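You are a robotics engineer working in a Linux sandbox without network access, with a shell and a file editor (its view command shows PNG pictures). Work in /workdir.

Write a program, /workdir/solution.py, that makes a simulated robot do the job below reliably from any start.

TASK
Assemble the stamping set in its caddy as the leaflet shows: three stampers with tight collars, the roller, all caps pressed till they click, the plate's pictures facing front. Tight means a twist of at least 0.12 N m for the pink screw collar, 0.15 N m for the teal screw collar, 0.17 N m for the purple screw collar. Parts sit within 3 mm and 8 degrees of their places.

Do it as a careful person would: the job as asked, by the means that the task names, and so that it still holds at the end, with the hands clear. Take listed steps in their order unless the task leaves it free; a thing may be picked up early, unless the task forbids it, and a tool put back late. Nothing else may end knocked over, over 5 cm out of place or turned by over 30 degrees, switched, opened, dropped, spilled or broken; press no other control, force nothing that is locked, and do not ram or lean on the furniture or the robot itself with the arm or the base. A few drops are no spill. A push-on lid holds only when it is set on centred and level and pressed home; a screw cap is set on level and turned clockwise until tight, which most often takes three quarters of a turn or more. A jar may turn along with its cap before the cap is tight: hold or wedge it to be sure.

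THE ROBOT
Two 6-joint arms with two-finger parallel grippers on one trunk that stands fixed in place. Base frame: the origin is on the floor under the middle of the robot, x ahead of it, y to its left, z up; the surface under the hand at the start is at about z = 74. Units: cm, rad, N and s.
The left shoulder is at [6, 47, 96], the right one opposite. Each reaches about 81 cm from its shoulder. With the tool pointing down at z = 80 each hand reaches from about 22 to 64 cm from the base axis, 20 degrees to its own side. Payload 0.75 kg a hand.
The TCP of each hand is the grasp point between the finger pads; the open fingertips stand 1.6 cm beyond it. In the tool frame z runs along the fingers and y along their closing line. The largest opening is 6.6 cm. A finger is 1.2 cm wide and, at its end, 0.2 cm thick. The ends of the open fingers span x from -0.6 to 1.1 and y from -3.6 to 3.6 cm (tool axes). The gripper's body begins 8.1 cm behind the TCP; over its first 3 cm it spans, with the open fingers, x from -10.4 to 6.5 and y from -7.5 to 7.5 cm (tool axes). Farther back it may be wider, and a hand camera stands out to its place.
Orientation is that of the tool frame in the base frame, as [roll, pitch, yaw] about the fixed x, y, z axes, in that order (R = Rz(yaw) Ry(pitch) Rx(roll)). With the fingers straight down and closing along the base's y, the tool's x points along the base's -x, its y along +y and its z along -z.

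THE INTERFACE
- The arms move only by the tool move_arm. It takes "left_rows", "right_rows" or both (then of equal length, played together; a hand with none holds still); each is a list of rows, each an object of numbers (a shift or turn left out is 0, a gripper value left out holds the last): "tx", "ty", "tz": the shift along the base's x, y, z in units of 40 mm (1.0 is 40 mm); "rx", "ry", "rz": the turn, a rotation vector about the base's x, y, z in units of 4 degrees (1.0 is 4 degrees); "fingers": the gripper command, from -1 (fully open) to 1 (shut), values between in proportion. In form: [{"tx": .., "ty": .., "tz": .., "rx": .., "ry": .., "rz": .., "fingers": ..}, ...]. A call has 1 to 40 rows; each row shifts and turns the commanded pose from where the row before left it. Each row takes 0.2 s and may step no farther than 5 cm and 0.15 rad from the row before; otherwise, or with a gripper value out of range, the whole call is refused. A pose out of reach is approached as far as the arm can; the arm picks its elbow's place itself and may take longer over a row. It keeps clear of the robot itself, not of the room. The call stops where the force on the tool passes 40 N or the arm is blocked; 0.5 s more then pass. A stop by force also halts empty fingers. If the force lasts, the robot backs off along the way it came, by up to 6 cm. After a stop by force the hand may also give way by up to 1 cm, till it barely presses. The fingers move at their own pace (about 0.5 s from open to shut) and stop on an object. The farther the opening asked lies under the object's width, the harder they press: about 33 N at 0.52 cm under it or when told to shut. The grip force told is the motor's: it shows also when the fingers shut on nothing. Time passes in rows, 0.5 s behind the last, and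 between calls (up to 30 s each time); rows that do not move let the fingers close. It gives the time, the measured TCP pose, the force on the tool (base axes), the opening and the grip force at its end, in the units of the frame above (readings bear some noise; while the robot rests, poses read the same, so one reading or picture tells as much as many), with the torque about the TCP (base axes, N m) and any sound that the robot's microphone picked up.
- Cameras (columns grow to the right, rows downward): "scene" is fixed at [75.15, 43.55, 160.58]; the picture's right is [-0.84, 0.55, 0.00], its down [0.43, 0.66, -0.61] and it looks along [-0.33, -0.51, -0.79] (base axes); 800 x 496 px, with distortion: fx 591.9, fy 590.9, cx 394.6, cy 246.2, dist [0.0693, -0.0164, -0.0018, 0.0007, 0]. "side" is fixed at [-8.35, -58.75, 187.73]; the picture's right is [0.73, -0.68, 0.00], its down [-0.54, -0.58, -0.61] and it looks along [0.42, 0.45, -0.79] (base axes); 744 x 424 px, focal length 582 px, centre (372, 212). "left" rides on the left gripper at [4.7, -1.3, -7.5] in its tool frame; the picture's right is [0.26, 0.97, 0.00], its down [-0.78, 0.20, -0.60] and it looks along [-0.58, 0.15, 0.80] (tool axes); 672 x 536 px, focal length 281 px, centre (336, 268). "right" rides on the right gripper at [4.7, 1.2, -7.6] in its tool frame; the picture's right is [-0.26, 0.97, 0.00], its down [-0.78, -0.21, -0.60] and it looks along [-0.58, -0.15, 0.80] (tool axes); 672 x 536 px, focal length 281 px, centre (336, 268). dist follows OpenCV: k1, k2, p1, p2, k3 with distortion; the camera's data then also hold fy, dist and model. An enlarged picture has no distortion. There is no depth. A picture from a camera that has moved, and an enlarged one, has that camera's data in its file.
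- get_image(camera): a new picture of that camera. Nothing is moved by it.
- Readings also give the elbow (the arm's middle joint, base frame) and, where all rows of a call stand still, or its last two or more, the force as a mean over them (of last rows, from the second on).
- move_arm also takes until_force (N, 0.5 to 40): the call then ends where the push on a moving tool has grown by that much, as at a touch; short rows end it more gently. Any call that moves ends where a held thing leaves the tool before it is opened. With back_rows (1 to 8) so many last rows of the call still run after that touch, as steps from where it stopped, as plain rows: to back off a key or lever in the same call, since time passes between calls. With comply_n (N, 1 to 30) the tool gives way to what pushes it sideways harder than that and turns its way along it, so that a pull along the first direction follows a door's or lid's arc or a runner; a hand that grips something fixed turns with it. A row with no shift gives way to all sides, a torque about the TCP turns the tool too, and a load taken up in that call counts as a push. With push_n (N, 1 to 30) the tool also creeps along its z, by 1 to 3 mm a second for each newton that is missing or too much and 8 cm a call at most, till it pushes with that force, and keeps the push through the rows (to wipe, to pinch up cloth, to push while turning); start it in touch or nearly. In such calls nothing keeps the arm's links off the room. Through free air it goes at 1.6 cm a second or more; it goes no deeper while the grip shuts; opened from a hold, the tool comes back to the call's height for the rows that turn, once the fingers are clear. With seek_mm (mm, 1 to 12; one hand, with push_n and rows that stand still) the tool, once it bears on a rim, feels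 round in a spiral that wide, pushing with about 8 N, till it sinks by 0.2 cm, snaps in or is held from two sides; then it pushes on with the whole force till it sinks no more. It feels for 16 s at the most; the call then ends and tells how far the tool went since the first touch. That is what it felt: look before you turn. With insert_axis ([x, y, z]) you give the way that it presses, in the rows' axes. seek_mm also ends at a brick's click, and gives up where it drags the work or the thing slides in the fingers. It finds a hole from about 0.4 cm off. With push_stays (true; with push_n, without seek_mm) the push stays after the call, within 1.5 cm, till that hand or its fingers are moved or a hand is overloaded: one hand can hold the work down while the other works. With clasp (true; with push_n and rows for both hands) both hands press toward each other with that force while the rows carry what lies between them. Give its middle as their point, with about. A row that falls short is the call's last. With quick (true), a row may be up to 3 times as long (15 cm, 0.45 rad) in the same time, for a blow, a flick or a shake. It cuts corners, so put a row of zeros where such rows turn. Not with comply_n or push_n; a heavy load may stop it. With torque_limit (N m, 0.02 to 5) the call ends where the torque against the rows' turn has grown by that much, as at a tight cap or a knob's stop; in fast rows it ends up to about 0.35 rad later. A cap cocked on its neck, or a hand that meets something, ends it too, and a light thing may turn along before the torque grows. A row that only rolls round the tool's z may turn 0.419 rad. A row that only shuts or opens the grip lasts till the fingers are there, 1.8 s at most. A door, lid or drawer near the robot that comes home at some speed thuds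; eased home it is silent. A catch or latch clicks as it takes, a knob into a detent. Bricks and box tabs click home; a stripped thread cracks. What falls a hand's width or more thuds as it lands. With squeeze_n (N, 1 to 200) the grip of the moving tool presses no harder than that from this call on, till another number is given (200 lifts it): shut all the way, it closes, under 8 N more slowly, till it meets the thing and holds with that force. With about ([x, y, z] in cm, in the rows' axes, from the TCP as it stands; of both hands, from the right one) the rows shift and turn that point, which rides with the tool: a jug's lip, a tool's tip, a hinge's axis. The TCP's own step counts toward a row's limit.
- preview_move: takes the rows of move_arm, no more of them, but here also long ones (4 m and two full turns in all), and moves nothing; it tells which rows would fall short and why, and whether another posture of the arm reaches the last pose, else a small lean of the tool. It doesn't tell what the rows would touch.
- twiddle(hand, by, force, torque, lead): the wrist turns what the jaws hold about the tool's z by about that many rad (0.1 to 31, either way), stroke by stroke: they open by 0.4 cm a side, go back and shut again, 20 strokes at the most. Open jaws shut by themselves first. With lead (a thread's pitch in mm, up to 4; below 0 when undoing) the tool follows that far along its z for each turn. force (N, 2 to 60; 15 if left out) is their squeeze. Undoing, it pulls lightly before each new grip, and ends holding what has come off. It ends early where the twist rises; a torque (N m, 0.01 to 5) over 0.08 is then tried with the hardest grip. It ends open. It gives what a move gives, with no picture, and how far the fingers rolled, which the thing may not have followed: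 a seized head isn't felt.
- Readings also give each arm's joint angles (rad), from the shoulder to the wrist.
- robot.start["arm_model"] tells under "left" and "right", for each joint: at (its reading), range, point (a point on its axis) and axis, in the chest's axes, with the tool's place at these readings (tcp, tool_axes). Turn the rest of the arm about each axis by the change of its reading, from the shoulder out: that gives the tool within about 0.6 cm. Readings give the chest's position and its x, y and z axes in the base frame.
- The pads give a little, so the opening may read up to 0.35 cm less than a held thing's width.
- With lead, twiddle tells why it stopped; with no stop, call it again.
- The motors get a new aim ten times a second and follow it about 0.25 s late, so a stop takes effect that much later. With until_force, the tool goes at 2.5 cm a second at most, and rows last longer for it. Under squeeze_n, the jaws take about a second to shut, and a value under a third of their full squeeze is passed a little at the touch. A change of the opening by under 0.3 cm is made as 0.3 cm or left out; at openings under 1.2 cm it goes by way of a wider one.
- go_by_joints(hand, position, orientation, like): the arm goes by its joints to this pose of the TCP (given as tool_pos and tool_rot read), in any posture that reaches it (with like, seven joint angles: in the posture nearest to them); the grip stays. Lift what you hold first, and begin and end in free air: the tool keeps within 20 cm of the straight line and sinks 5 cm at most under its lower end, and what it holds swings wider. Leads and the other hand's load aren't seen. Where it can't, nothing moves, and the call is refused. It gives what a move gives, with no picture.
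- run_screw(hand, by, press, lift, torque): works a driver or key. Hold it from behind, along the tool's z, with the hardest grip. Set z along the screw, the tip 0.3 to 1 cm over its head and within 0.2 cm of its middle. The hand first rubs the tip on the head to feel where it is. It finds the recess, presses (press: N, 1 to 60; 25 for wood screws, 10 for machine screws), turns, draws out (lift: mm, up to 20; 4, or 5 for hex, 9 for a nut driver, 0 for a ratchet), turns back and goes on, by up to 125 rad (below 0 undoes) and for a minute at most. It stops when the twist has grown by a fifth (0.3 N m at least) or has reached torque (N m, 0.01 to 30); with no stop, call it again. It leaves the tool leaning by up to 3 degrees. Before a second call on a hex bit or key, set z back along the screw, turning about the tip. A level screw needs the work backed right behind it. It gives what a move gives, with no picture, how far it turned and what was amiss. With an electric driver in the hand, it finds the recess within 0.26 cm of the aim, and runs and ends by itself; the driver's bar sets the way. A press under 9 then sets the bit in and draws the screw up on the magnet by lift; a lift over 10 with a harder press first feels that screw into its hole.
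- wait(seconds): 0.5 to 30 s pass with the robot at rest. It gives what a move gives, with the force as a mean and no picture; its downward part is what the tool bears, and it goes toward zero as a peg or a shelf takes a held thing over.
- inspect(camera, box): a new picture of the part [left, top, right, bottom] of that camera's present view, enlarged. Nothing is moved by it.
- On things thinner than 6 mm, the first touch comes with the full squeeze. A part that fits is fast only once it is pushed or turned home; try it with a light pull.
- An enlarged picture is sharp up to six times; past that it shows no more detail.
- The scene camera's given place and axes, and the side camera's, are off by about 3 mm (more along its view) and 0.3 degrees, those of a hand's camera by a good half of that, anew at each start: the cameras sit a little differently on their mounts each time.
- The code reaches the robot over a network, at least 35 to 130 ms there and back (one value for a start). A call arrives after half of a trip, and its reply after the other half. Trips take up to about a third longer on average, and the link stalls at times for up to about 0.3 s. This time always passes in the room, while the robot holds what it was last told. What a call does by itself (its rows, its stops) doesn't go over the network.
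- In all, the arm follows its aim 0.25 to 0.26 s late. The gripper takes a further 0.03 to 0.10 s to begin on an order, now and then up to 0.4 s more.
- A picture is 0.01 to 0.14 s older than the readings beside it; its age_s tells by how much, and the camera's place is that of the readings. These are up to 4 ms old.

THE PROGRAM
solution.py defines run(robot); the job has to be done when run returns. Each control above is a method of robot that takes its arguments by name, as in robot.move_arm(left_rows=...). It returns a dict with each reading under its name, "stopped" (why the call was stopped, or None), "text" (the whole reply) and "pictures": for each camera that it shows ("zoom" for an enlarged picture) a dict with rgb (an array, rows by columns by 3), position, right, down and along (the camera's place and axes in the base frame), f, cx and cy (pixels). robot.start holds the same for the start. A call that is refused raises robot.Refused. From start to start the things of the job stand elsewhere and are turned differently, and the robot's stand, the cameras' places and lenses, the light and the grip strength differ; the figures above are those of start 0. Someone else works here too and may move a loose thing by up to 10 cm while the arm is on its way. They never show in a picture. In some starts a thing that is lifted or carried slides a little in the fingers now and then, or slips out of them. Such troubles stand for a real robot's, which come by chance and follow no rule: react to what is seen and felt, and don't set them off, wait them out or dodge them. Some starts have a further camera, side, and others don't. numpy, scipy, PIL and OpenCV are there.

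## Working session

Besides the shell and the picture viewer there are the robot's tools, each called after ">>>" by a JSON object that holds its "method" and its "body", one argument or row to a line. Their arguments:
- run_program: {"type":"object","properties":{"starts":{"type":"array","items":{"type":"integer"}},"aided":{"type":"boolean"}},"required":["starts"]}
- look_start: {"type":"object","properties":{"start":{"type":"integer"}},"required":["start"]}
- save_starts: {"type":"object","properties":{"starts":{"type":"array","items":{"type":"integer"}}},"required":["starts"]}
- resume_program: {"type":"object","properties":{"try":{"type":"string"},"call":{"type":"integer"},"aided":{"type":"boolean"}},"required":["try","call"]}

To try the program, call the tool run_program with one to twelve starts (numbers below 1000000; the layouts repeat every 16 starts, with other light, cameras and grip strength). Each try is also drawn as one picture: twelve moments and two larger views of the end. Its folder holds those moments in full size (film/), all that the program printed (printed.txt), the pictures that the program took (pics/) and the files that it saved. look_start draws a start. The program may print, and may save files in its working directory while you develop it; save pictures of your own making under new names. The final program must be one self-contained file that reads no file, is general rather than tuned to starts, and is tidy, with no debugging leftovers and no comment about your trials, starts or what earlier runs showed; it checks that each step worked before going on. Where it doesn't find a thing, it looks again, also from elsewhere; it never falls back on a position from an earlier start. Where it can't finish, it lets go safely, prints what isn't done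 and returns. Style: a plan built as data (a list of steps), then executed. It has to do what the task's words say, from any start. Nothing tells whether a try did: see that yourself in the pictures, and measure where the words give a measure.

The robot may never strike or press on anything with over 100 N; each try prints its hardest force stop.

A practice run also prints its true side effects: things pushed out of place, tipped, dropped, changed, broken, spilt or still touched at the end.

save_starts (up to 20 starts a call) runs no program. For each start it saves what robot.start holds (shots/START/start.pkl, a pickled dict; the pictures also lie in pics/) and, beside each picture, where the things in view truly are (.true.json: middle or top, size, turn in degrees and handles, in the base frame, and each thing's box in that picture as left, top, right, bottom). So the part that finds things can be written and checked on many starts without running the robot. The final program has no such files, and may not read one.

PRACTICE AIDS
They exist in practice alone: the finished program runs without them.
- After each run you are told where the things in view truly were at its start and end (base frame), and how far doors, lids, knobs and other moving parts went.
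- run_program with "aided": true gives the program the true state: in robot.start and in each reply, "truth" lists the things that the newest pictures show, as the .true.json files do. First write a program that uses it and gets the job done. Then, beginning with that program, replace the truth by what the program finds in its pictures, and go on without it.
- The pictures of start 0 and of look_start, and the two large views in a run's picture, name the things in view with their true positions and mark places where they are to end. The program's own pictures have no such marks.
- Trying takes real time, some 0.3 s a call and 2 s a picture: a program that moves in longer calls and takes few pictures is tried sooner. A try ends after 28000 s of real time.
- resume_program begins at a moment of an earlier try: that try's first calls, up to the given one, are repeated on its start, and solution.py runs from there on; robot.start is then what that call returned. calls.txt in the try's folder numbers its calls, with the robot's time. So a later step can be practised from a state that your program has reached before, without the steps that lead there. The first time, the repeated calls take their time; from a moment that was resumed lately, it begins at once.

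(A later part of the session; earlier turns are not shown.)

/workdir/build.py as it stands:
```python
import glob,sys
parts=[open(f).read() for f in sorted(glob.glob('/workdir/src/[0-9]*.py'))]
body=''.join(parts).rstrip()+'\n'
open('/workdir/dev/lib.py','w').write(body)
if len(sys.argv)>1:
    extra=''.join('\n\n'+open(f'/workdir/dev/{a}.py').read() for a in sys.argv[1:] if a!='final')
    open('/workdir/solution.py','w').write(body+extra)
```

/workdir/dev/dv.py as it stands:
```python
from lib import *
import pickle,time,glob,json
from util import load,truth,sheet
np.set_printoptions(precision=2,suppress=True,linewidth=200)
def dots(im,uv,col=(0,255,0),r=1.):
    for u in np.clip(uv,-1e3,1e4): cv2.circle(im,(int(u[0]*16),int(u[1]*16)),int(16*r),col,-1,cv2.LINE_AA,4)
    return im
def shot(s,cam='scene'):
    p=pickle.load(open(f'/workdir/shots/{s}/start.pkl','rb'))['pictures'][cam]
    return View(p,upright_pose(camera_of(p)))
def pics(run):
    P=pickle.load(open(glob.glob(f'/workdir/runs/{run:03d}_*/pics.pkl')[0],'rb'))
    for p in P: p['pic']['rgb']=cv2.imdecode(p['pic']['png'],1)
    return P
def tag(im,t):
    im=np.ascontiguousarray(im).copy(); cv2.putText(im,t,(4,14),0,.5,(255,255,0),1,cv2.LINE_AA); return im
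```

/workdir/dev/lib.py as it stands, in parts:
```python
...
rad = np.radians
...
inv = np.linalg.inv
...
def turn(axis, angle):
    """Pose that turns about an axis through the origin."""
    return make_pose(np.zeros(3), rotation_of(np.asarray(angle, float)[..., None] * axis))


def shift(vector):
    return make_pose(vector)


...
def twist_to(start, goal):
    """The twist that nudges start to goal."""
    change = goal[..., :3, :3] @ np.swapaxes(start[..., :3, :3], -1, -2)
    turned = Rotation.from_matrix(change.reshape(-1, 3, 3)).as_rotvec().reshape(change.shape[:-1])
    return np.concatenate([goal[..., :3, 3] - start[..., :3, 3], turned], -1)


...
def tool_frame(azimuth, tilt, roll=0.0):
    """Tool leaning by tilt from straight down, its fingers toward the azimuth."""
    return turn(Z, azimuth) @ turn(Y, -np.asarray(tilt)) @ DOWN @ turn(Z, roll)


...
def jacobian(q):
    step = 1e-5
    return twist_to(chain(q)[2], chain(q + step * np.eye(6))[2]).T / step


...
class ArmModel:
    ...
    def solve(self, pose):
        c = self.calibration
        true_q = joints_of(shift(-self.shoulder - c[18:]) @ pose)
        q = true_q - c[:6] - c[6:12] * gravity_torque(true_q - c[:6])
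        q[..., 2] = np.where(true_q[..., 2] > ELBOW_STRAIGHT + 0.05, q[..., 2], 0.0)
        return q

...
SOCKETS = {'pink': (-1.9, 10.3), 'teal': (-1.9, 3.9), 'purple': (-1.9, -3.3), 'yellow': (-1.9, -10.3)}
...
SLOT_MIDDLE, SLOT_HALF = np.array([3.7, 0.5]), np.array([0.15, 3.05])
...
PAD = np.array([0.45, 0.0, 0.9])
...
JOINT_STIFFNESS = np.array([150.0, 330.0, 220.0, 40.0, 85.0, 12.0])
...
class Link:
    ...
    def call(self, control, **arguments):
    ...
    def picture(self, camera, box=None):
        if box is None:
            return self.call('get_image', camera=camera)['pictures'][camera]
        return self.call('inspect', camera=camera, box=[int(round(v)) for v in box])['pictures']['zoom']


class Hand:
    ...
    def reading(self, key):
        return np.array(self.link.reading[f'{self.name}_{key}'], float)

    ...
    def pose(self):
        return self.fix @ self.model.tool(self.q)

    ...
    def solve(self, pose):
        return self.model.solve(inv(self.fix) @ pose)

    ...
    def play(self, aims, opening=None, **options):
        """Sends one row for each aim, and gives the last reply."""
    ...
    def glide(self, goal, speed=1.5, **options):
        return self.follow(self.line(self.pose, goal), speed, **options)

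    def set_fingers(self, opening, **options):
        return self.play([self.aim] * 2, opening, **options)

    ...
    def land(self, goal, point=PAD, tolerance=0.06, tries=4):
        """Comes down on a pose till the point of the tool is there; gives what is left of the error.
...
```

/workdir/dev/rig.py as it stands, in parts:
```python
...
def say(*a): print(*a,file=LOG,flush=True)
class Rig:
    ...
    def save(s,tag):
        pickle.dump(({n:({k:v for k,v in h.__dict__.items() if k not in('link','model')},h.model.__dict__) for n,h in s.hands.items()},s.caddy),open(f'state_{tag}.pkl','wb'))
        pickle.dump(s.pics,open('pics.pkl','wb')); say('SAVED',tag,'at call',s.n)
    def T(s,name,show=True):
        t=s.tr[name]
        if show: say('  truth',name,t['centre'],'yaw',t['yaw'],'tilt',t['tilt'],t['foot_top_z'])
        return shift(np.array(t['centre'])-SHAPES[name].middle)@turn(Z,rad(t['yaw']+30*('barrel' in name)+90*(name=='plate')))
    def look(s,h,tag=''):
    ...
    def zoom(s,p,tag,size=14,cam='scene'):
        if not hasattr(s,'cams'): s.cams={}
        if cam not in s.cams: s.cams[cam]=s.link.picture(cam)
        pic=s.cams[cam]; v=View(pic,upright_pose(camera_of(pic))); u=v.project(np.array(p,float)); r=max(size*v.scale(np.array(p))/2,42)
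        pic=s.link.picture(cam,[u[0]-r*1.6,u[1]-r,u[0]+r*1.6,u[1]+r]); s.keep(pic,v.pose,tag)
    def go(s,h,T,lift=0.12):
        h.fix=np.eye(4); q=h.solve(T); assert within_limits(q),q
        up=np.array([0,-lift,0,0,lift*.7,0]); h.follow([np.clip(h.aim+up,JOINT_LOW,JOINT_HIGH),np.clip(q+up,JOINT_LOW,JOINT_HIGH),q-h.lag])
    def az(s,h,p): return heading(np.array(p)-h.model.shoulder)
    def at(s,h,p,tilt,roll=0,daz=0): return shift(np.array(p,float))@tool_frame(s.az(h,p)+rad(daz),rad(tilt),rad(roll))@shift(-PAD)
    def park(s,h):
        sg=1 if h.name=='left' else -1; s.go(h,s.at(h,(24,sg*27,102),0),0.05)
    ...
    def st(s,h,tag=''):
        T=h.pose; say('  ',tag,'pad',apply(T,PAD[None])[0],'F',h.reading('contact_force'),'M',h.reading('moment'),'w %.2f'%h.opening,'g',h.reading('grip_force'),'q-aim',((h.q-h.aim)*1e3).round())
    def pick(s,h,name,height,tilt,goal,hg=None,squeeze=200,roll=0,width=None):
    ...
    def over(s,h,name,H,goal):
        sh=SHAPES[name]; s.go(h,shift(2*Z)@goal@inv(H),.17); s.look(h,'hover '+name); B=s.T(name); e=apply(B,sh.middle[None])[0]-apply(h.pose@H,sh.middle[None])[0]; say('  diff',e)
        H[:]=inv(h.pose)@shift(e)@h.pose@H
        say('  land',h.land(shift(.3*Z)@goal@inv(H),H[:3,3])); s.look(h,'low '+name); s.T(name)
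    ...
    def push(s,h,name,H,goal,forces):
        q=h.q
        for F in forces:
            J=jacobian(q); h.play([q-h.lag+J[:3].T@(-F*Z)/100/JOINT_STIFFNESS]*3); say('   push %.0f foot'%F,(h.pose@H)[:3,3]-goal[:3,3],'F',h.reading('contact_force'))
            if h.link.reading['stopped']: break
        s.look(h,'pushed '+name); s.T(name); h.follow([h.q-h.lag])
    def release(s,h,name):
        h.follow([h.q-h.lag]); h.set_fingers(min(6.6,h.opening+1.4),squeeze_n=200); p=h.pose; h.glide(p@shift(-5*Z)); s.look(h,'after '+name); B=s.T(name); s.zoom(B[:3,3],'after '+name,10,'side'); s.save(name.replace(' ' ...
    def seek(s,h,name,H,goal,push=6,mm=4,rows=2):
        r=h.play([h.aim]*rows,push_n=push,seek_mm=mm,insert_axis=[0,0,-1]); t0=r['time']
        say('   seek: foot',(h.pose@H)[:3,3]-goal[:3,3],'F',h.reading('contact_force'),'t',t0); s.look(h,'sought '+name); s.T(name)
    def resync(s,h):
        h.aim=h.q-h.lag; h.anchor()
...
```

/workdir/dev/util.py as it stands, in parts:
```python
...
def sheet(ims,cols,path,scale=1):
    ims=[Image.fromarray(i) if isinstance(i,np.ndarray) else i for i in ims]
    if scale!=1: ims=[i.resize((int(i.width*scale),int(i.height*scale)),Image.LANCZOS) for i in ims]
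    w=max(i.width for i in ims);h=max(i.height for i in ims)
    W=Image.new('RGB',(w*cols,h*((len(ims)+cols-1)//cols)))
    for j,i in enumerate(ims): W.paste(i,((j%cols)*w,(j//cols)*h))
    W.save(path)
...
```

```bash
cd /workdir && cat > dev/m7.py <<'EOF'
def run(robot):
    s=Rig(robot,'/workdir/runs/016_start1/state_t3.pkl'); L,R=s.hands['left'],s.hands['right']; s.n=284
    n='purple collar'; s.link.picture('scene'); B=s.T('purple barrel'); az=s.az(R,B[:3,3]); h=R
    c=s.T(n)[:3,3]; half=rad(15)
    def P(a,dz=0): return shift(c+(.75+dz)*Z)@tool_frame(az+a,rad(22))@shift(-PAD)
    for lim in (.1,.2):
        h.land(P(half),tries=3,tolerance=.1); h.set_fingers(0,squeeze_n=22); T0=h.pose; say('Mz0',h.reading('moment')@h.pose[:3,2])
        path=[h.solve(shift(c)@turn(Z,a)@shift(-c)@T0) for a in np.linspace(0,-.25,21)[1:]]
        r=h.play([q-h.lag+jacobian(q)[:3].T@(-4*Z)/100/JOINT_STIFFNESS for q in path],torque_limit=lim); say('lim',lim,'yaw %.1f'%np.degrees(twist_to(T0,h.pose)[5]),'Mz',[round(s.link.call('wait',seconds=.5)['right_moment']@h.pose[:3,2],2) for _ in range(4)])
        s.link.picture('right'); s.T(n); s.T('purple barrel'); s.resync(h); h.set_fingers(6,squeeze_n=200)
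    h.glide(h.pose@shift(-5*Z)); s.look(h,'after collar'); s.T(n); s.T('purple jelly'); s.park(R); s.save('tight')
    def put(h,n,height,tilt,top,push,mm=3,squeeze=200,width=None):
        H=s.pick(h,n,height,tilt,top,squeeze=squeeze,width=width); s.over(h,n,H,top); s.seek(h,n,H,top,push,mm); s.resync(h); s.st(h,'resync'); s.release(h,n)
    c=s.T(n)[:3,3]; put(L,'purple cap',1.1,22,shift(c+1.9*Z),25); s.park(L)
    hole=s.caddy@shift(np.r_[SOCKETS['yellow'],0]); put(R,'handle',7.0,22,hole,8); B=s.T('handle')
    put(R,'roll',2.8,25,B@shift(11.6*Z),6); B=s.T('handle'); put(R,'end cap',.8,25,B@shift(11.6*Z),25); s.park(R)
EOF
python build.py rig m7
```

```text
(no output)
```

>>> {"method": "resume_program", "body": {
  "try": "016_start1",
  "call": 284,
  "aided": true
}}

```text
start 1: the program ran to its end; ended at 654 s after 136 calls; force stops 0; side effects: none; picture: runs/017_start1/film.png
truly, at the start (base frame, cm): pink stamper barrel middle [57.1, 6.2, 77.4], turned 66.0 degrees; small jelly head middle [42.3, 31.3, 74.9], turned -90.0 degrees; teal stamper barrel middle [57.4, 29.4, 77.4], turned -80.0 degrees; medium jelly head middle [34.9, 28.2, 76.0], turned 126.0 degrees; purple stamper barrel middle [32.3, 16.6, 77.4], turned -25.0 degrees; large jelly head middle [45.7, 22.1, 76.0], turned -113.0 degrees; roller handle middle [60.4, -21.8, 79.8], turned 87.0 degrees; refill roll middle [46.9, -31.3, 77.2], turned -90.0 degrees; winter picture plate middle [32.4, -11.5, 77.8], turned -90.0 degrees; pink screw collar middle [54.0, -21.0, 75.6], turned -90.0 degrees; pink dust cap middle [32.3, -29.5, 75.8], turned -90.0 degrees; teal screw collar middle [39.5, -29.5, 75.6], turned -90.0 degrees; teal dust cap middle [31.1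, -0.9, 75.8], turned -142.0 degrees; purple screw collar middle [39.5, -21.2, 75.6], turned -90.0 degrees; purple dust cap middle [31.9, 8.2, 75.8], turned 38.0 degrees; yellow end cap middle [46.7, -21.2, 75.4], turned -90.0 degrees
truly, at the end (base frame, cm): pink stamper barrel middle [57.1, 6.2, 77.4], turned 65.0 degrees; small jelly head middle [42.3, 31.3, 74.9], turned -90.0 degrees; teal stamper barrel middle [57.4, 29.4, 77.4], turned -80.0 degrees; medium jelly head middle [34.9, 28.2, 76.0], turned 126.0 degrees; purple stamper barrel middle [46.7, -5.4, 78.2], turned -90.0 degrees; roller handle middle [46.7, -12.4, 81.0], turned 102.0 degrees; refill roll middle [46.7, -12.4, 83.5], turned -30.0 degrees; winter picture plate middle [32.5, -11.5, 77.8], turned -90.0 degrees; pink screw collar middle [54.0, -21.0, 75.6], turned -90.0 degrees; pink dust cap middle [32.3, -29.5, 75.8], turned -90.0 degrees; teal screw collar middle [39.5, -29.5, 75.6], turned -90.0 degrees; teal dust cap middle [31.1, -0.9, 75.8], turned -142.0 degrees; purple screw collar middle [46.7, -5.4, 80.8], turned -134.0 degrees; purple dust cap middle [46.7, -5.4, 82.1], turned 41.0 degrees; yellow end cap middle [46.6, -12.4, 86.7], turned 18.0 degrees; grey parts board middle [43.5, -2.0, 75.3], turned -90.0 degrees
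```

```bash
cd /workdir && cat runs/017_start1/log.txt | cut -c1-260
```

```text
  truth purple barrel [46.7, -5.4, 78.2] yaw -93.0 tilt 0 [75.6, 80.8]
  truth purple collar [46.7, -5.4, 80.8] yaw -136.0 tilt 0 [80.0, 81.6]
Mz0 -0.09576242879120117
lim 0.1 yaw -14.1 Mz [np.float64(0.04), np.float64(0.07), np.float64(0.03), np.float64(0.05)]
  truth purple collar [46.7, -5.4, 80.8] yaw -137.0 tilt 0 [80.0, 81.6]
  truth purple barrel [46.7, -5.4, 78.2] yaw -93.0 tilt 0 [75.6, 80.8]
Mz0 0.00582277872819234
lim 0.2 yaw -14.2 Mz [np.float64(0.08), np.float64(0.04), np.float64(0.04), np.float64(0.06)]
  truth purple collar [46.6, -5.4, 80.8] yaw -136.0 tilt 0 [80.0, 81.6]
  truth purple barrel [46.7, -5.4, 78.2] yaw -93.0 tilt 0 [75.6, 80.8]
  truth purple collar [46.7, -5.4, 80.8] yaw -136.0 tilt 0 [80.0, 81.6]
  truth purple jelly [46.7, -5.5, 81.2] yaw 166.0 tilt 0 [80.0, 82.5]
SAVED tight at call 309
  truth purple collar [46.7, -5.4, 80.8] yaw -136.0 tilt 0 [80.0, 81.6]
PICK purple cap call 309
  truth purple cap [31.9, 8.2, 75.8] yaw 38.0 tilt 0 [74.8, 76.7]
   closed pad [32.31  7.82 76.29] F [-0.1  0.1  1.6] M [0.   0.05 0.04] w 4.31 g 32.7 q-aim [  1.  10.  -2. -17.   4.  15.]
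  truth purple cap [32.1, 8.2, 75.8] yaw 38.0 tilt 0 [74.8, 76.8]
  truth purple cap [31.8, 8.7, 79.4] yaw 38.0 tilt 1 [78.3, 80.4]
  expect [31.87  8.73 79.35] w 4.31
  truth purple cap [47.1, -5.3, 84.2] yaw 42.0 tilt 1 [83.2, 85.2]
  diff [ 0.13 -0.16  0.05]
  land [ 0.12 -0.1   0.94]
  truth purple cap [46.8, -5.5, 84.1] yaw 42.0 tilt 1 [83.1, 85.1]
   #329 move_arm stopped: stopped in row 2 (left hand): it sank and bears again, or is held from two sides; the commanded pose is now the measured one | the left tool went since the first touch: [0.34, -0.5, -0.06] / heard: snap
   seek: foot [ 0.58 -0.82 -0.68] F [-5.2  6.3 -0.2] t 500.4
  truth purple cap [47.2, -6.1, 82.3] yaw 40.0 tilt 8 [81.0, 83.6]
   resync pad [47.38 -6.37 82.7 ] F [ 3.4 -5.1  3.6] M [0.18 0.26 0.06] w 4.28 g 32.3 q-aim [-3. 21. -7. -4. 10. -5.]
  truth purple cap [47.1, -6.1, 82.3] yaw 41.0 tilt 7 [81.0, 83.6]
SAVED purple_cap at call 337
PICK handle call 338
  truth handle [60.4, -21.8, 79.8] yaw 87.0 tilt 0 [74.0, 85.6]
   closed pad [ 60.39 -21.79  81.  ] F [-2.5 -0.4  5. ] M [-0.12  0.01  0.  ] w 1.43 g 32.9 q-aim [-5.  7. -1. -2. 11. -8.]
look right closed handle None [0. 0. 0.] [0. 0. 0.]
  truth handle [60.4, -21.9, 79.8] yaw 87.0 tilt 1 [74.0, 85.6]
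  truth handle [59.8, -22.1, 82.5] yaw 87.0 tilt 2 [76.6, 88.4]
  expect [ 59.74 -22.18  82.51] w 1.43
  truth handle [46.4, -12.2, 85.0] yaw 103.0 tilt 1 [79.1, 90.8]
  diff [-0.08 -0.04  0.02]
  land [-0.16 -0.03 -0.1 ]
  truth handle [46.5, -12.3, 83.2] yaw 103.0 tilt 0 [77.3, 89.0]
   #358 move_arm stopped: stopped in row 2 (right hand): it sank and bears again, or is held from two sides; the commanded pose is now the measured one | the right tool went since the first touch: [0.14, 0.01, -1.61]
   seek: foot [ 0.32  0.11 -1.97] F [-1.8 -1.2  2.2] t 540.9
  truth handle [46.8, -12.3, 81.0] yaw 105.0 tilt 3 [75.1, 86.9]
   resync pad [ 46.88 -12.06  82.21] F [-0.8 -1.3  5.9] M [-0.22  0.1   0.06] w 1.46 g 33.4 q-aim [-2.  7. -0. -6.  5.  7.]
  truth handle [46.7, -12.5, 81.0] yaw 104.0 tilt 0 [75.2, 86.8]
SAVED handle at call 365
  truth handle [46.7, -12.5, 81.0] yaw 104.0 tilt 0 [75.2, 86.8]
PICK roll call 365
  truth roll [46.9, -31.3, 77.2] yaw -90.0 tilt 0 [74.8, 79.6]
   closed pad [ 47.13 -31.11  77.76] F [-1.8 -0.2  2.2] M [ 0.    0.02 -0.06] w 3.47 g 32.6 q-aim [-2.  6.  5. -3.  1.  5.]
  truth roll [47.1, -31.3, 77.2] yaw -91.0 tilt 0 [74.8, 79.6]
  truth roll [46.7, -31.4, 81.0] yaw -91.0 tilt 2 [78.6, 83.5]
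  expect [ 46.65 -31.35  81.03] w 3.47
  truth roll [46.2, -12.6, 91.2] yaw -28.0 tilt 0 [88.7, 93.6]
  diff [-0.18 -0.06  0.07]
  land [-0.01 -0.04  0.22]
  truth roll [46.7, -12.6, 89.7] yaw -28.0 tilt 0 [87.3, 92.1]
   #385 move_arm stopped: None | the right tool went since the first touch: [0.15, 0.26, -0.07]
   seek: foot [ 0.13  0.32 -5.79] F [ 8.   4.2 12. ] t 593.4
  truth roll [46.8, -12.3, 83.5] yaw -30.0 tilt 1 [81.1, 85.9]
   resync pad [ 46.79 -12.11  84.  ] F [-9.6 -6.1  1.5] M [ 0.06 -0.13 -0.1 ] w 3.47 g 33.3 q-aim [-3.  9. 12. -6. -1.  3.]
  truth roll [46.7, -12.4, 83.5] yaw -30.0 tilt 0 [81.1, 85.9]
SAVED roll at call 392
  truth handle [46.7, -12.4, 81.0] yaw 103.0 tilt 0 [75.2, 86.8]
PICK end cap call 392
  truth end cap [46.7, -21.2, 75.4] yaw -90.0 tilt 0 [74.8, 76.0]
look right at end cap None [0. 0. 0.] [0. 0. 0.]
   closed pad [ 46.93 -21.36  75.72] F [-3.2 -3.   4.6] M [-0.2   0.08  0.07] w 2.83 g 32.9 q-aim [-7.  5.  8. -5.  5.  3.]
look right closed end cap None [0. 0. 0.] [0. 0. 0.]
  truth end cap [46.9, -21.5, 75.7] yaw -92.0 tilt 2 [75.0, 76.3]
  truth end cap [46.6, -21.6, 79.3] yaw -92.0 tilt 2 [78.7, 80.0]
  expect [ 46.47 -21.69  79.39] w 2.83
  truth end cap [46.5, -12.6, 88.9] yaw 19.0 tilt 2 [88.3, 89.6]
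  diff [-0.11 -0.19 -0.03]
  land [-0.06 -0.03  0.04]
  truth end cap [46.6, -12.5, 87.8] yaw 18.0 tilt 2 [87.1, 88.5]
   #412 move_arm stopped: None | the right tool went since the first touch: [-0.28, -0.09, 0.0]
   seek: foot [-0.25  0.08 -0.67] F [-3.6 -3.9  8.5] t 645.2
  truth end cap [46.5, -12.3, 86.7] yaw 18.0 tilt 1 [86.1, 87.4]
   resync pad [ 46.38 -12.15  86.84] F [-11.7  -6.8   1.5] M [ 0.03 -0.21 -0.09] w 2.83 g 33.4 q-aim [-3.  2. 14. -4. -3. -1.]
  truth end cap [46.6, -12.4, 86.7] yaw 18.0 tilt 0 [86.1, 87.4]
SAVED end_cap at call 419
```

```bash
cd /workdir/dev && python -c "
from dv import *
P=pics(17); print([p['tag'] for p in P]); ims=[tag(p['pic']['rgb'],p['tag']) for p in P if p['tag'].startswith('after') and p['tool'] is None]
import glob
F=sorted(glob.glob('../runs/017_start1/pics/*right.png'))[:2]; ims=[np.array(__import__('PIL.Image').Image.open(f).convert('RGB')) for f in F]+ims
sheet(ims,3,'../tmp/a.png',.8)"; ls ../runs/017_start1/film; sed -n 284,300p ../runs/017_start1/calls.txt
```

```text
['after collar', 'pre purple cap', 'at purple cap', 'closed purple cap', 'lifted purple cap', 'hover purple cap', 'low purple cap', 'sought purple cap', 'after purple cap', 'after purple cap', 'pre handle', 'at handle', 'closed handle', 'lifted handle', 'hover handle', 'low handle', 'sought handle', 'after handle', 'after handle', 'pre roll', 'at roll', 'closed roll', 'lifted roll', 'hover roll', 'low roll', 'sought roll', 'after roll', 'after roll', 'pre end cap', 'at end cap', 'closed end cap', 'lifted end cap', 'hover end cap', 'low end cap', 'sought end cap', 'after end cap', 'after end cap']
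00_350s.png
01_372s.png
02_414s.png
03_431s.png
04_458s.png
05_470s.png
06_509s.png
07_541s.png
08_546s.png
09_593s.png
10_645s.png
11_654s.png
284 430.8 s move_arm
285 430.9 s get_image
286 433.9 s move_arm
287 435.3 s move_arm
288 440.3 s move_arm
289 441.4 s wait
290 442.5 s wait
291 443.6 s wait
292 444.6 s wait
293 444.7 s get_image
294 445.5 s go_by_joints
295 446.5 s move_arm
296 448.9 s move_arm
297 451.1 s move_arm
298 452.5 s move_arm
299 458.5 s move_arm
300 459.6 s wait
```

View /workdir/tmp/a.png

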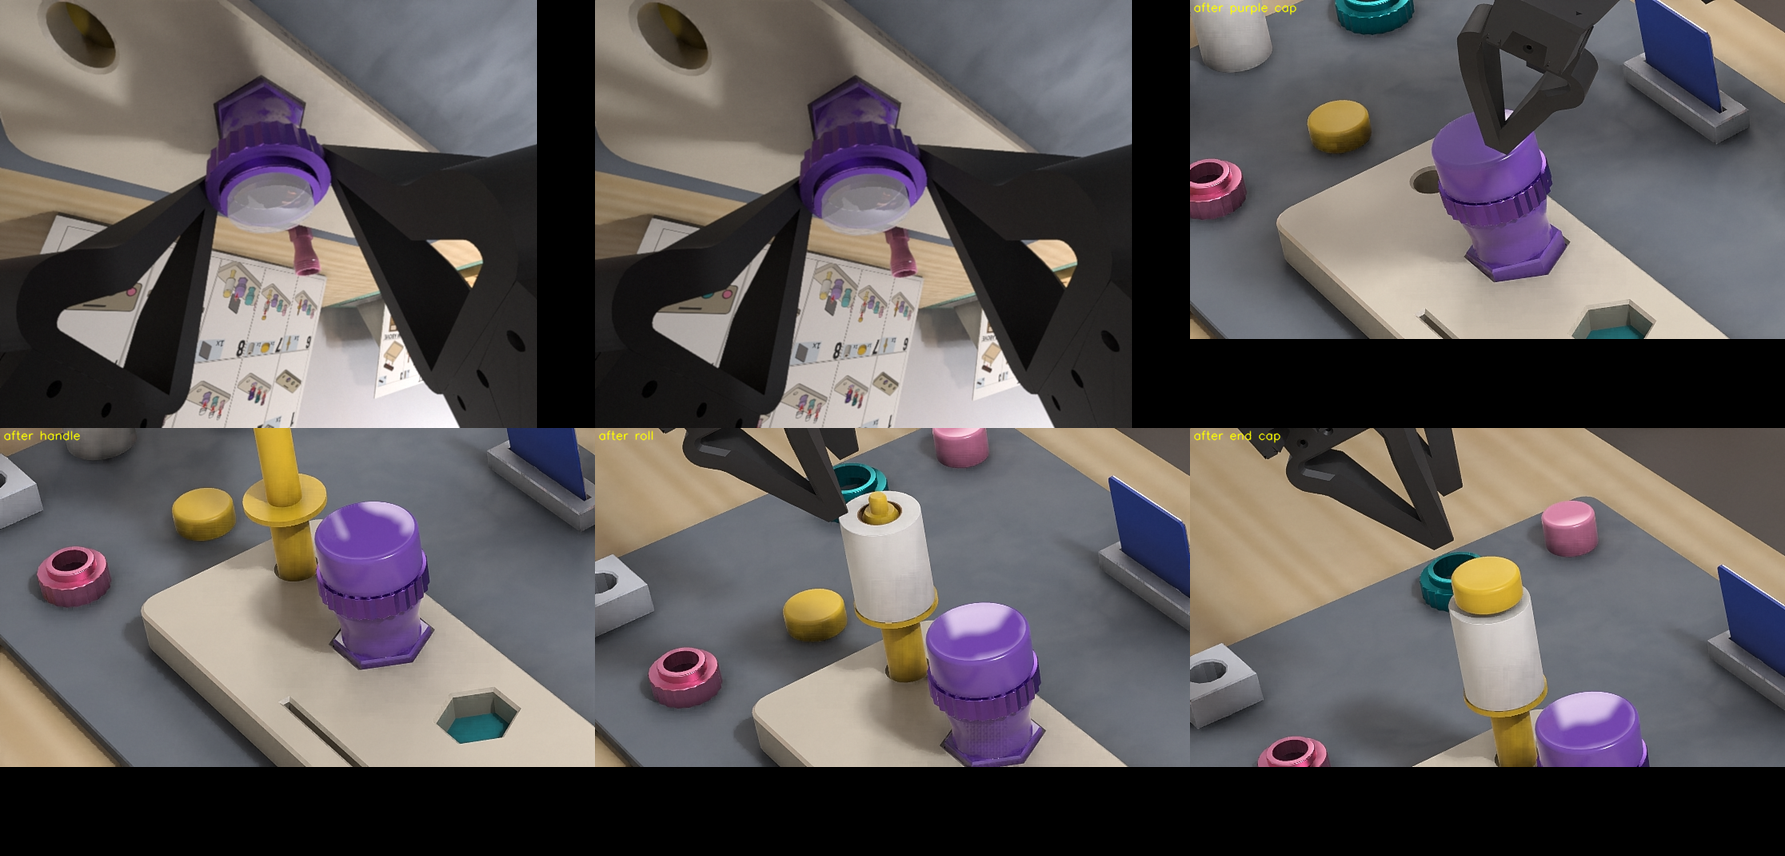

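```bash
cd /workdir && cat > dev/m8.py <<'EOF'
def run(robot):
    s=Rig(robot,'/workdir/runs/016_start1/state_t3.pkl'); L,R=s.hands['left'],s.hands['right']; s.n=284
    n='purple collar'; s.link.picture('scene'); B=s.T('purple barrel'); az=s.az(R,B[:3,3]); h=R
    c=s.T(n)[:3,3]; half=rad(15)
    def P(a,dz=0): return shift(c+(.75+dz)*Z)@tool_frame(az+a,rad(22))@shift(-PAD)
    def mz(r=None): return (r or s.link.reading)['right_moment']@h.pose[:3,2]
    for sq,step,cnt in ((22,2,9),(200,2,7),(22,5,3)):
        say('land',h.land(P(half),tries=3,tolerance=.1)); h.set_fingers(0,squeeze_n=sq); s.st(h); T0=h.pose; a0=h.aim; q0=h.solve(T0)
        for k in range(1,cnt+1):
            q=h.solve(shift(c)@turn(Z,-rad(step*k))@shift(-c)@T0); h.play([a0+q-q0]); m=mz(); l=((h.q-h.aim)*1e3).round(); s.link.picture('right')
            say(sq,k*step,'yaw %.1f'%np.degrees(twist_to(T0,h.pose)[5]),'Mz %.2f'%m,l,'w %.2f'%h.opening,h.reading('grip_force'),s.tr[n]['yaw'],s.tr['purple barrel']['yaw'],s.tr[n]['tilt'])
        say('decay',['%.2f'%mz(s.link.call('wait',seconds=.5)) for _ in range(5)])
        h.set_fingers(6,squeeze_n=200); s.link.picture('right'); s.T(n); s.T('purple barrel')
EOF
python build.py rig m8
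```

```text
(no output)
```

>>> {"method": "resume_program", "body": {
  "try": "016_start1",
  "call": 284,
  "aided": true
}}

```text
start 1: the program ran to its end; ended at 485 s after 68 calls; force stops 0; side effects: none; picture: runs/018_start1/film.png
truly, at the start (base frame, cm): pink stamper barrel middle [57.1, 6.2, 77.4], turned 66.0 degrees; small jelly head middle [42.3, 31.3, 74.9], turned -90.0 degrees; teal stamper barrel middle [57.4, 29.4, 77.4], turned -80.0 degrees; medium jelly head middle [34.9, 28.2, 76.0], turned 126.0 degrees; purple stamper barrel middle [32.3, 16.6, 77.4], turned -25.0 degrees; large jelly head middle [45.7, 22.1, 76.0], turned -113.0 degrees; roller handle middle [60.4, -21.8, 79.8], turned 87.0 degrees; refill roll middle [46.9, -31.3, 77.2], turned -90.0 degrees; winter picture plate middle [32.4, -11.5, 77.8], turned -90.0 degrees; pink screw collar middle [54.0, -21.0, 75.6], turned -90.0 degrees; pink dust cap middle [32.3, -29.5, 75.8], turned -90.0 degrees; teal screw collar middle [39.5, -29.5, 75.6], turned -90.0 degrees; teal dust cap middle [31.1, -0.9, 75.8], turned -142.0 degrees; purple screw collar middle [39.5, -21.2, 75.6], turned -90.0 degrees; purple dust cap middle [31.9, 8.2, 75.8], turned 38.0 degrees; yellow end cap middle [46.7, -21.2, 75.4], turned -90.0 degrees
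truly, at the end (base frame, cm): pink stamper barrel middle [57.1, 6.2, 77.4], turned 65.0 degrees; small jelly head middle [42.3, 31.3, 74.9], turned -90.0 degrees; teal stamper barrel middle [57.4, 29.4, 77.4], turned -80.0 degrees; medium jelly head middle [34.9, 28.2, 76.0], turned 126.0 degrees; purple stamper barrel middle [46.7, -5.4, 78.2], turned -93.0 degrees; large jelly head middle [46.6, -5.5, 81.2], turned 166.0 degrees; roller handle middle [60.4, -21.8, 79.8], turned 87.0 degrees; refill roll middle [46.9, -31.3, 77.2], turned -90.0 degrees; winter picture plate middle [32.5, -11.5, 77.8], turned -90.0 degrees; pink screw collar middle [54.0, -21.0, 75.6], turned -90.0 degrees; pink dust cap middle [32.3, -29.5, 75.8], turned -90.0 degrees; teal screw collar middle [39.5, -29.5, 75.6], turned -90.0 degrees; teal dust cap middle [31.1, -0.9, 75.8], turned -142.0 degrees; purple screw collar middle [46.6, -5.4, 80.8], turned -144.0 degrees; purple dust cap middle [31.9, 8.2, 75.8], turned 38.0 degrees; yellow end cap middle [46.7, -21.2, 75.4], turned -90.0 degrees
```

```bash
cd /workdir && cat runs/018_start1/log.txt | cut -c1-260
```

```text
  truth purple barrel [46.7, -5.4, 78.2] yaw -93.0 tilt 0 [75.6, 80.8]
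  truth purple collar [46.7, -5.4, 80.8] yaw -136.0 tilt 0 [80.0, 81.6]
land [-0.08  0.03  0.04]
    pad [46.72 -5.44 80.76] F [-3.9 -3.2  4.2] M [ 0.03 -0.25  0.02] w 4.84 g 19.4 q-aim [-4.  5. -4. -3.  7.  2.]
22 2 yaw -0.7 Mz -0.23 [ -3.   7.  -7.  -4.  10. -22.] w 4.82 18.9 -137.0 -93.0 0
22 4 yaw -2.3 Mz -0.25 [ -3.   7.  -5.  -4.   4. -29.] w 4.84 19.3 -137.0 -93.0 0
22 6 yaw -4.2 Mz -0.22 [ -2.   9.  -7.  -6.   6. -29.] w 4.84 19.2 -137.0 -93.0 0
22 8 yaw -6.9 Mz -0.16 [ -3.  10.  -6.  -4.  -1. -18.] w 4.82 18.7 -137.0 -93.0 0
22 10 yaw -9.2 Mz -0.11 [-2. 11. -8. -9.  3. -9.] w 4.79 17.8 -137.0 -93.0 0
22 12 yaw -11.3 Mz -0.07 [ -3.  12.  -9.  -6.   6. -10.] w 4.79 18.0 -137.0 -93.0 0
22 14 yaw -13.5 Mz -0.05 [ -4.  13. -10.  -1.   9. -10.] w 4.76 19.1 -137.0 -93.0 0
22 16 yaw -15.3 Mz -0.07 [ -4.  12.  -8.  -3.   4. -12.] w 4.70 18.0 -137.0 -93.0 0
22 18 yaw -17.0 Mz -0.08 [ -3.  12.  -9.  -3.   7. -17.] w 4.70 17.7 -137.0 -93.0 0
decay ['-0.27', '-0.26', '-0.27', '-0.25', '-0.26']
  truth purple collar [46.7, -5.4, 80.8] yaw -137.0 tilt 0 [80.0, 81.6]
  truth purple barrel [46.7, -5.4, 78.2] yaw -93.0 tilt 0 [75.6, 80.8]
land [ 0.07 -0.05 -0.08]
    pad [46.74 -5.42 80.65] F [2.3 1.6 5.5] M [-0.23  0.1   0.09] w 4.79 g 33.0 q-aim [ -3.   9. -10.  -3.  15.  -1.]
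200 2 yaw -0.7 Mz -0.20 [ -3.  11. -13.   1.  17. -28.] w 4.79 33.1 -137.0 -93.0 0
200 4 yaw -2.2 Mz -0.29 [ -4.  10.  -9.   5.  10. -40.] w 4.79 32.8 -139.0 -93.0 0
200 6 yaw -4.2 Mz -0.27 [ -4.  12. -13.   4.  15. -39.] w 4.79 33.1 -140.0 -93.0 0
200 8 yaw -6.0 Mz -0.23 [ -5.  11. -11.   8.  13. -47.] w 4.79 33.4 -143.0 -93.0 0
200 10 yaw -8.1 Mz -0.29 [ -1.   9.  -6.  -7.   6. -32.] w 4.79 33.8 -144.0 -93.0 0
200 12 yaw -9.0 Mz -0.54 [ -1.  10.  -7.  -5.   7. -55.] w 4.82 33.3 -144.0 -93.0 0
200 14 yaw -11.1 Mz -0.42 [ -3.  10.  -8.   2.   8. -58.] w 4.82 32.8 -144.0 -93.0 0
decay ['-0.42', '-0.42', '-0.40', '-0.42', '-0.42']
  truth purple collar [46.7, -5.4, 80.8] yaw -144.0 tilt 0 [80.0, 81.6]
  truth purple barrel [46.7, -5.4, 78.2] yaw -93.0 tilt 0 [75.6, 80.8]
land [0.08 0.04 0.02]
    pad [46.75 -5.34 80.74] F [2.6 1.3 5.2] M [-0.21  0.14  0.14] w 4.76 g 18.7 q-aim [ -3.   9. -11.  -4.  13.  -1.]
22 5 yaw -3.0 Mz -0.31 [ -3.  14. -16.  -1.  12. -41.] w 4.82 20.4 -144.0 -93.0 0
22 10 yaw -7.7 Mz -0.29 [ -3.  15. -14.   1.   6. -47.] w 4.84 21.3 -144.0 -93.0 0
22 15 yaw -13.5 Mz -0.20 [ -3.  16. -11.  -0.   3. -32.] w 4.82 20.5 -144.0 -93.0 0
decay ['-0.19', '-0.18', '-0.13', '-0.14', '-0.13']
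  truth purple collar [46.6, -5.4, 80.8] yaw -144.0 tilt 0 [80.0, 81.6]
  truth purple barrel [46.7, -5.4, 78.2] yaw -93.0 tilt 0 [75.6, 80.8]
```

```bash
cd /workdir && cat > dev/m9.py <<'EOF'
def run(robot):
    s=Rig(robot,'/workdir/runs/017_start1/state_end_cap.pkl'); L,R=s.hands['left'],s.hands['right']; s.n=419
    n='end cap'; s.link.picture('scene'); B=s.T(n); h=R; s.zoom(B[:3,3]-3*Z,'roller',12,'side'); s.zoom(B[:3,3]-3*Z,'roller',12,'scene')
    G=B@shift(.7*Z); T=s.at(h,G[:3,3],25); h.set_fingers(4.6); h.land(T,tries=3,tolerance=.08); h.set_fingers(0); H=inv(h.pose)@B
    s.push(h,n,H,B,(4,8,12,16,20,24)); s.T('roll'); s.T('handle'); s.release(h,n); s.T('roll'); s.zoom(B[:3,3]-3*Z,'roller',12,'side'); s.zoom(B[:3,3]-3*Z,'roller',12,'scene'); s.look(h,'roller'); s.park(R)
    n='plate'; h=L; s.link.picture('scene'); B=s.T(n); G=shift([0,2.0,5.0])@tool_frame(-np.pi/2,rad(45))@shift(-PAD)
    h.set_fingers(2.5); s.go(h,B@G@shift(-7*Z),.15); s.look(h,'pre plate'); h.glide(B@G@shift(-2*Z)); s.look(h,'near plate'); say(h.land(B@G,tries=3,tolerance=.08)); h.set_fingers(0); s.st(h); s.look(h,'closed plate')
    H=inv(h.pose)@s.T(n); h.glide(shift(6*Z)@h.pose); s.look(h,'lifted plate'); s.T(n)
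    slot=s.caddy@shift(np.r_[SLOT_MIDDLE,0]); s.go(h,shift(9*Z)@slot@inv(H),.1); s.over(h,n,H,slot); s.save('plate_over'); s.seek(h,n,H,slot,6,3); s.resync(h); s.release(h,n); s.park(L)
EOF
python build.py rig m9
```

```text
(no output)
```

>>> {"method": "resume_program", "body": {
  "try": "017_start1",
  "call": 419,
  "aided": true
}}

```text
start 1: the program ran to its end; ended at 734 s after 55 calls; force stops 0; side effects: none; picture: runs/019_start1/film.png
truly, at the start (base frame, cm): pink stamper barrel middle [57.1, 6.2, 77.4], turned 66.0 degrees; small jelly head middle [42.3, 31.3, 74.9], turned -90.0 degrees; teal stamper barrel middle [57.4, 29.4, 77.4], turned -80.0 degrees; medium jelly head middle [34.9, 28.2, 76.0], turned 126.0 degrees; purple stamper barrel middle [32.3, 16.6, 77.4], turned -25.0 degrees; large jelly head middle [45.7, 22.1, 76.0], turned -113.0 degrees; roller handle middle [60.4, -21.8, 79.8], turned 87.0 degrees; refill roll middle [46.9, -31.3, 77.2], turned -90.0 degrees; winter picture plate middle [32.4, -11.5, 77.8], turned -90.0 degrees; pink screw collar middle [54.0, -21.0, 75.6], turned -90.0 degrees; pink dust cap middle [32.3, -29.5, 75.8], turned -90.0 degrees; teal screw collar middle [39.5, -29.5, 75.6], turned -90.0 degrees; teal dust cap middle [31.1, -0.9, 75.8], turned -142.0 degrees; purple screw collar middle [39.5, -21.2, 75.6], turned -90.0 degrees; purple dust cap middle [31.9, 8.2, 75.8], turned 38.0 degrees; yellow end cap middle [46.7, -21.2, 75.4], turned -90.0 degrees
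truly, at the end (base frame, cm): pink stamper barrel middle [57.1, 6.2, 77.4], turned 65.0 degrees; small jelly head middle [42.3, 31.3, 74.9], turned -90.0 degrees; teal stamper barrel middle [57.5, 29.4, 77.4], turned -80.0 degrees; medium jelly head middle [35.0, 28.2, 76.0], turned 126.0 degrees; purple stamper barrel middle [46.7, -5.4, 78.2], turned -90.0 degrees; roller handle middle [46.7, -12.5, 81.0], turned 102.0 degrees; refill roll middle [46.7, -12.5, 83.5], turned -31.0 degrees; winter picture plate middle [52.2, -1.7, 78.6], turned -90.0 degrees; pink screw collar middle [54.0, -21.0, 75.6], turned -90.0 degrees; pink dust cap middle [32.3, -29.5, 75.8], turned -90.0 degrees; teal screw collar middle [39.5, -29.5, 75.6], turned -90.0 degrees; teal dust cap middle [31.1, -0.9, 75.8], turned -142.0 degrees; purple screw collar middle [46.7, -5.4, 80.8], turned -134.0 degrees; purple dust cap middle [46.7, -5.4, 82.1], turned 41.0 degrees; yellow end cap middle [46.7, -12.5, 86.7], turned -2.0 degrees; grey parts board middle [43.5, -2.0, 75.3], turned -90.0 degrees
```

```bash
cd /workdir && cat runs/019_start1/log.txt | cut -c1-260; cd dev; python -c "
from dv import *
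P=pics(19); ims=[tag(cv2.resize(p['pic']['rgb'],(504,402) if p['tool'] is not None else (504,315)),p['tag']) for p in P if p['tag'] in('roller','pre plate','near plate','lifted plate','hover plate','low plate','after plate')]
sheet(ims,4,'../tmp/a.png')"
```

```text
  truth end cap [46.6, -12.4, 86.7] yaw 18.0 tilt 0 [86.1, 87.4]
   push 4 foot [-0.01  0.01 -0.01] F [1.1 1.5 8. ]
   push 8 foot [ 0.03  0.03 -0.04] F [ 5.2  3.3 13. ]
   push 12 foot [-0.1  -0.08 -0.04] F [ 2.8  2.3 15.4]
   #432 move_arm stopped: None | heard: snap
   push 16 foot [-0.16 -0.14 -0.09] F [ 1.4  0.2 18.3]
   push 20 foot [-0.19 -0.17 -0.11] F [ 1.3  0.8 22.2]
   push 24 foot [-0.19 -0.19 -0.13] F [ 3.1  1.8 27.8]
  truth end cap [46.9, -12.2, 86.6] yaw -3.0 tilt 2 [85.9, 87.3]
   #436 move_arm stopped: None | heard: pop
  truth roll [47.0, -12.2, 83.5] yaw -32.0 tilt 2 [81.0, 86.0]
  truth handle [46.8, -12.3, 81.0] yaw 101.0 tilt 2 [75.1, 86.9]
  truth end cap [46.7, -12.5, 86.7] yaw -2.0 tilt 0 [86.1, 87.4]
SAVED end_cap at call 441
  truth roll [46.7, -12.5, 83.5] yaw -31.0 tilt 0 [81.1, 85.9]
  truth plate [32.5, -11.5, 77.8] yaw -90.0 tilt 5 [74.8, 80.8]
[ 0.06 -0.07  0.04]
    pad [32.42 -9.63 79.86] F [-2.   5.2  6.7] M [ 0.16  0.14 -0.14] w 0.11 g 33.0 q-aim [ -6.  12.   4.   5.   3. -10.]
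  truth plate [32.4, -11.6, 77.8] yaw -90.0 tilt 1 [74.8, 80.8]
  truth plate [32.3, -11.3, 81.7] yaw -89.0 tilt 5 [78.5, 84.9]
  truth plate [52.2, -1.8, 82.3] yaw -90.0 tilt 6 [79.0, 85.6]
  diff [ 0.22 -0.35  0.2 ]
  land [-0.06 -0.02 -0.1 ]
  truth plate [52.1, -1.5, 80.4] yaw -90.0 tilt 6 [77.1, 83.7]
SAVED plate_over at call 465
   #466 move_arm stopped: None | the left tool went since the first touch: [0.09, -0.01, -0.06]
   seek: foot [ 0.29  0.   -1.36] F [-12.3   7.6  11.6] t 724.6
  truth plate [52.4, -1.4, 78.9] yaw -90.0 tilt 7 [75.5, 82.2]
  truth plate [52.2, -1.7, 78.6] yaw -90.0 tilt 2 [75.6, 81.6]
SAVED plate at call 473
```

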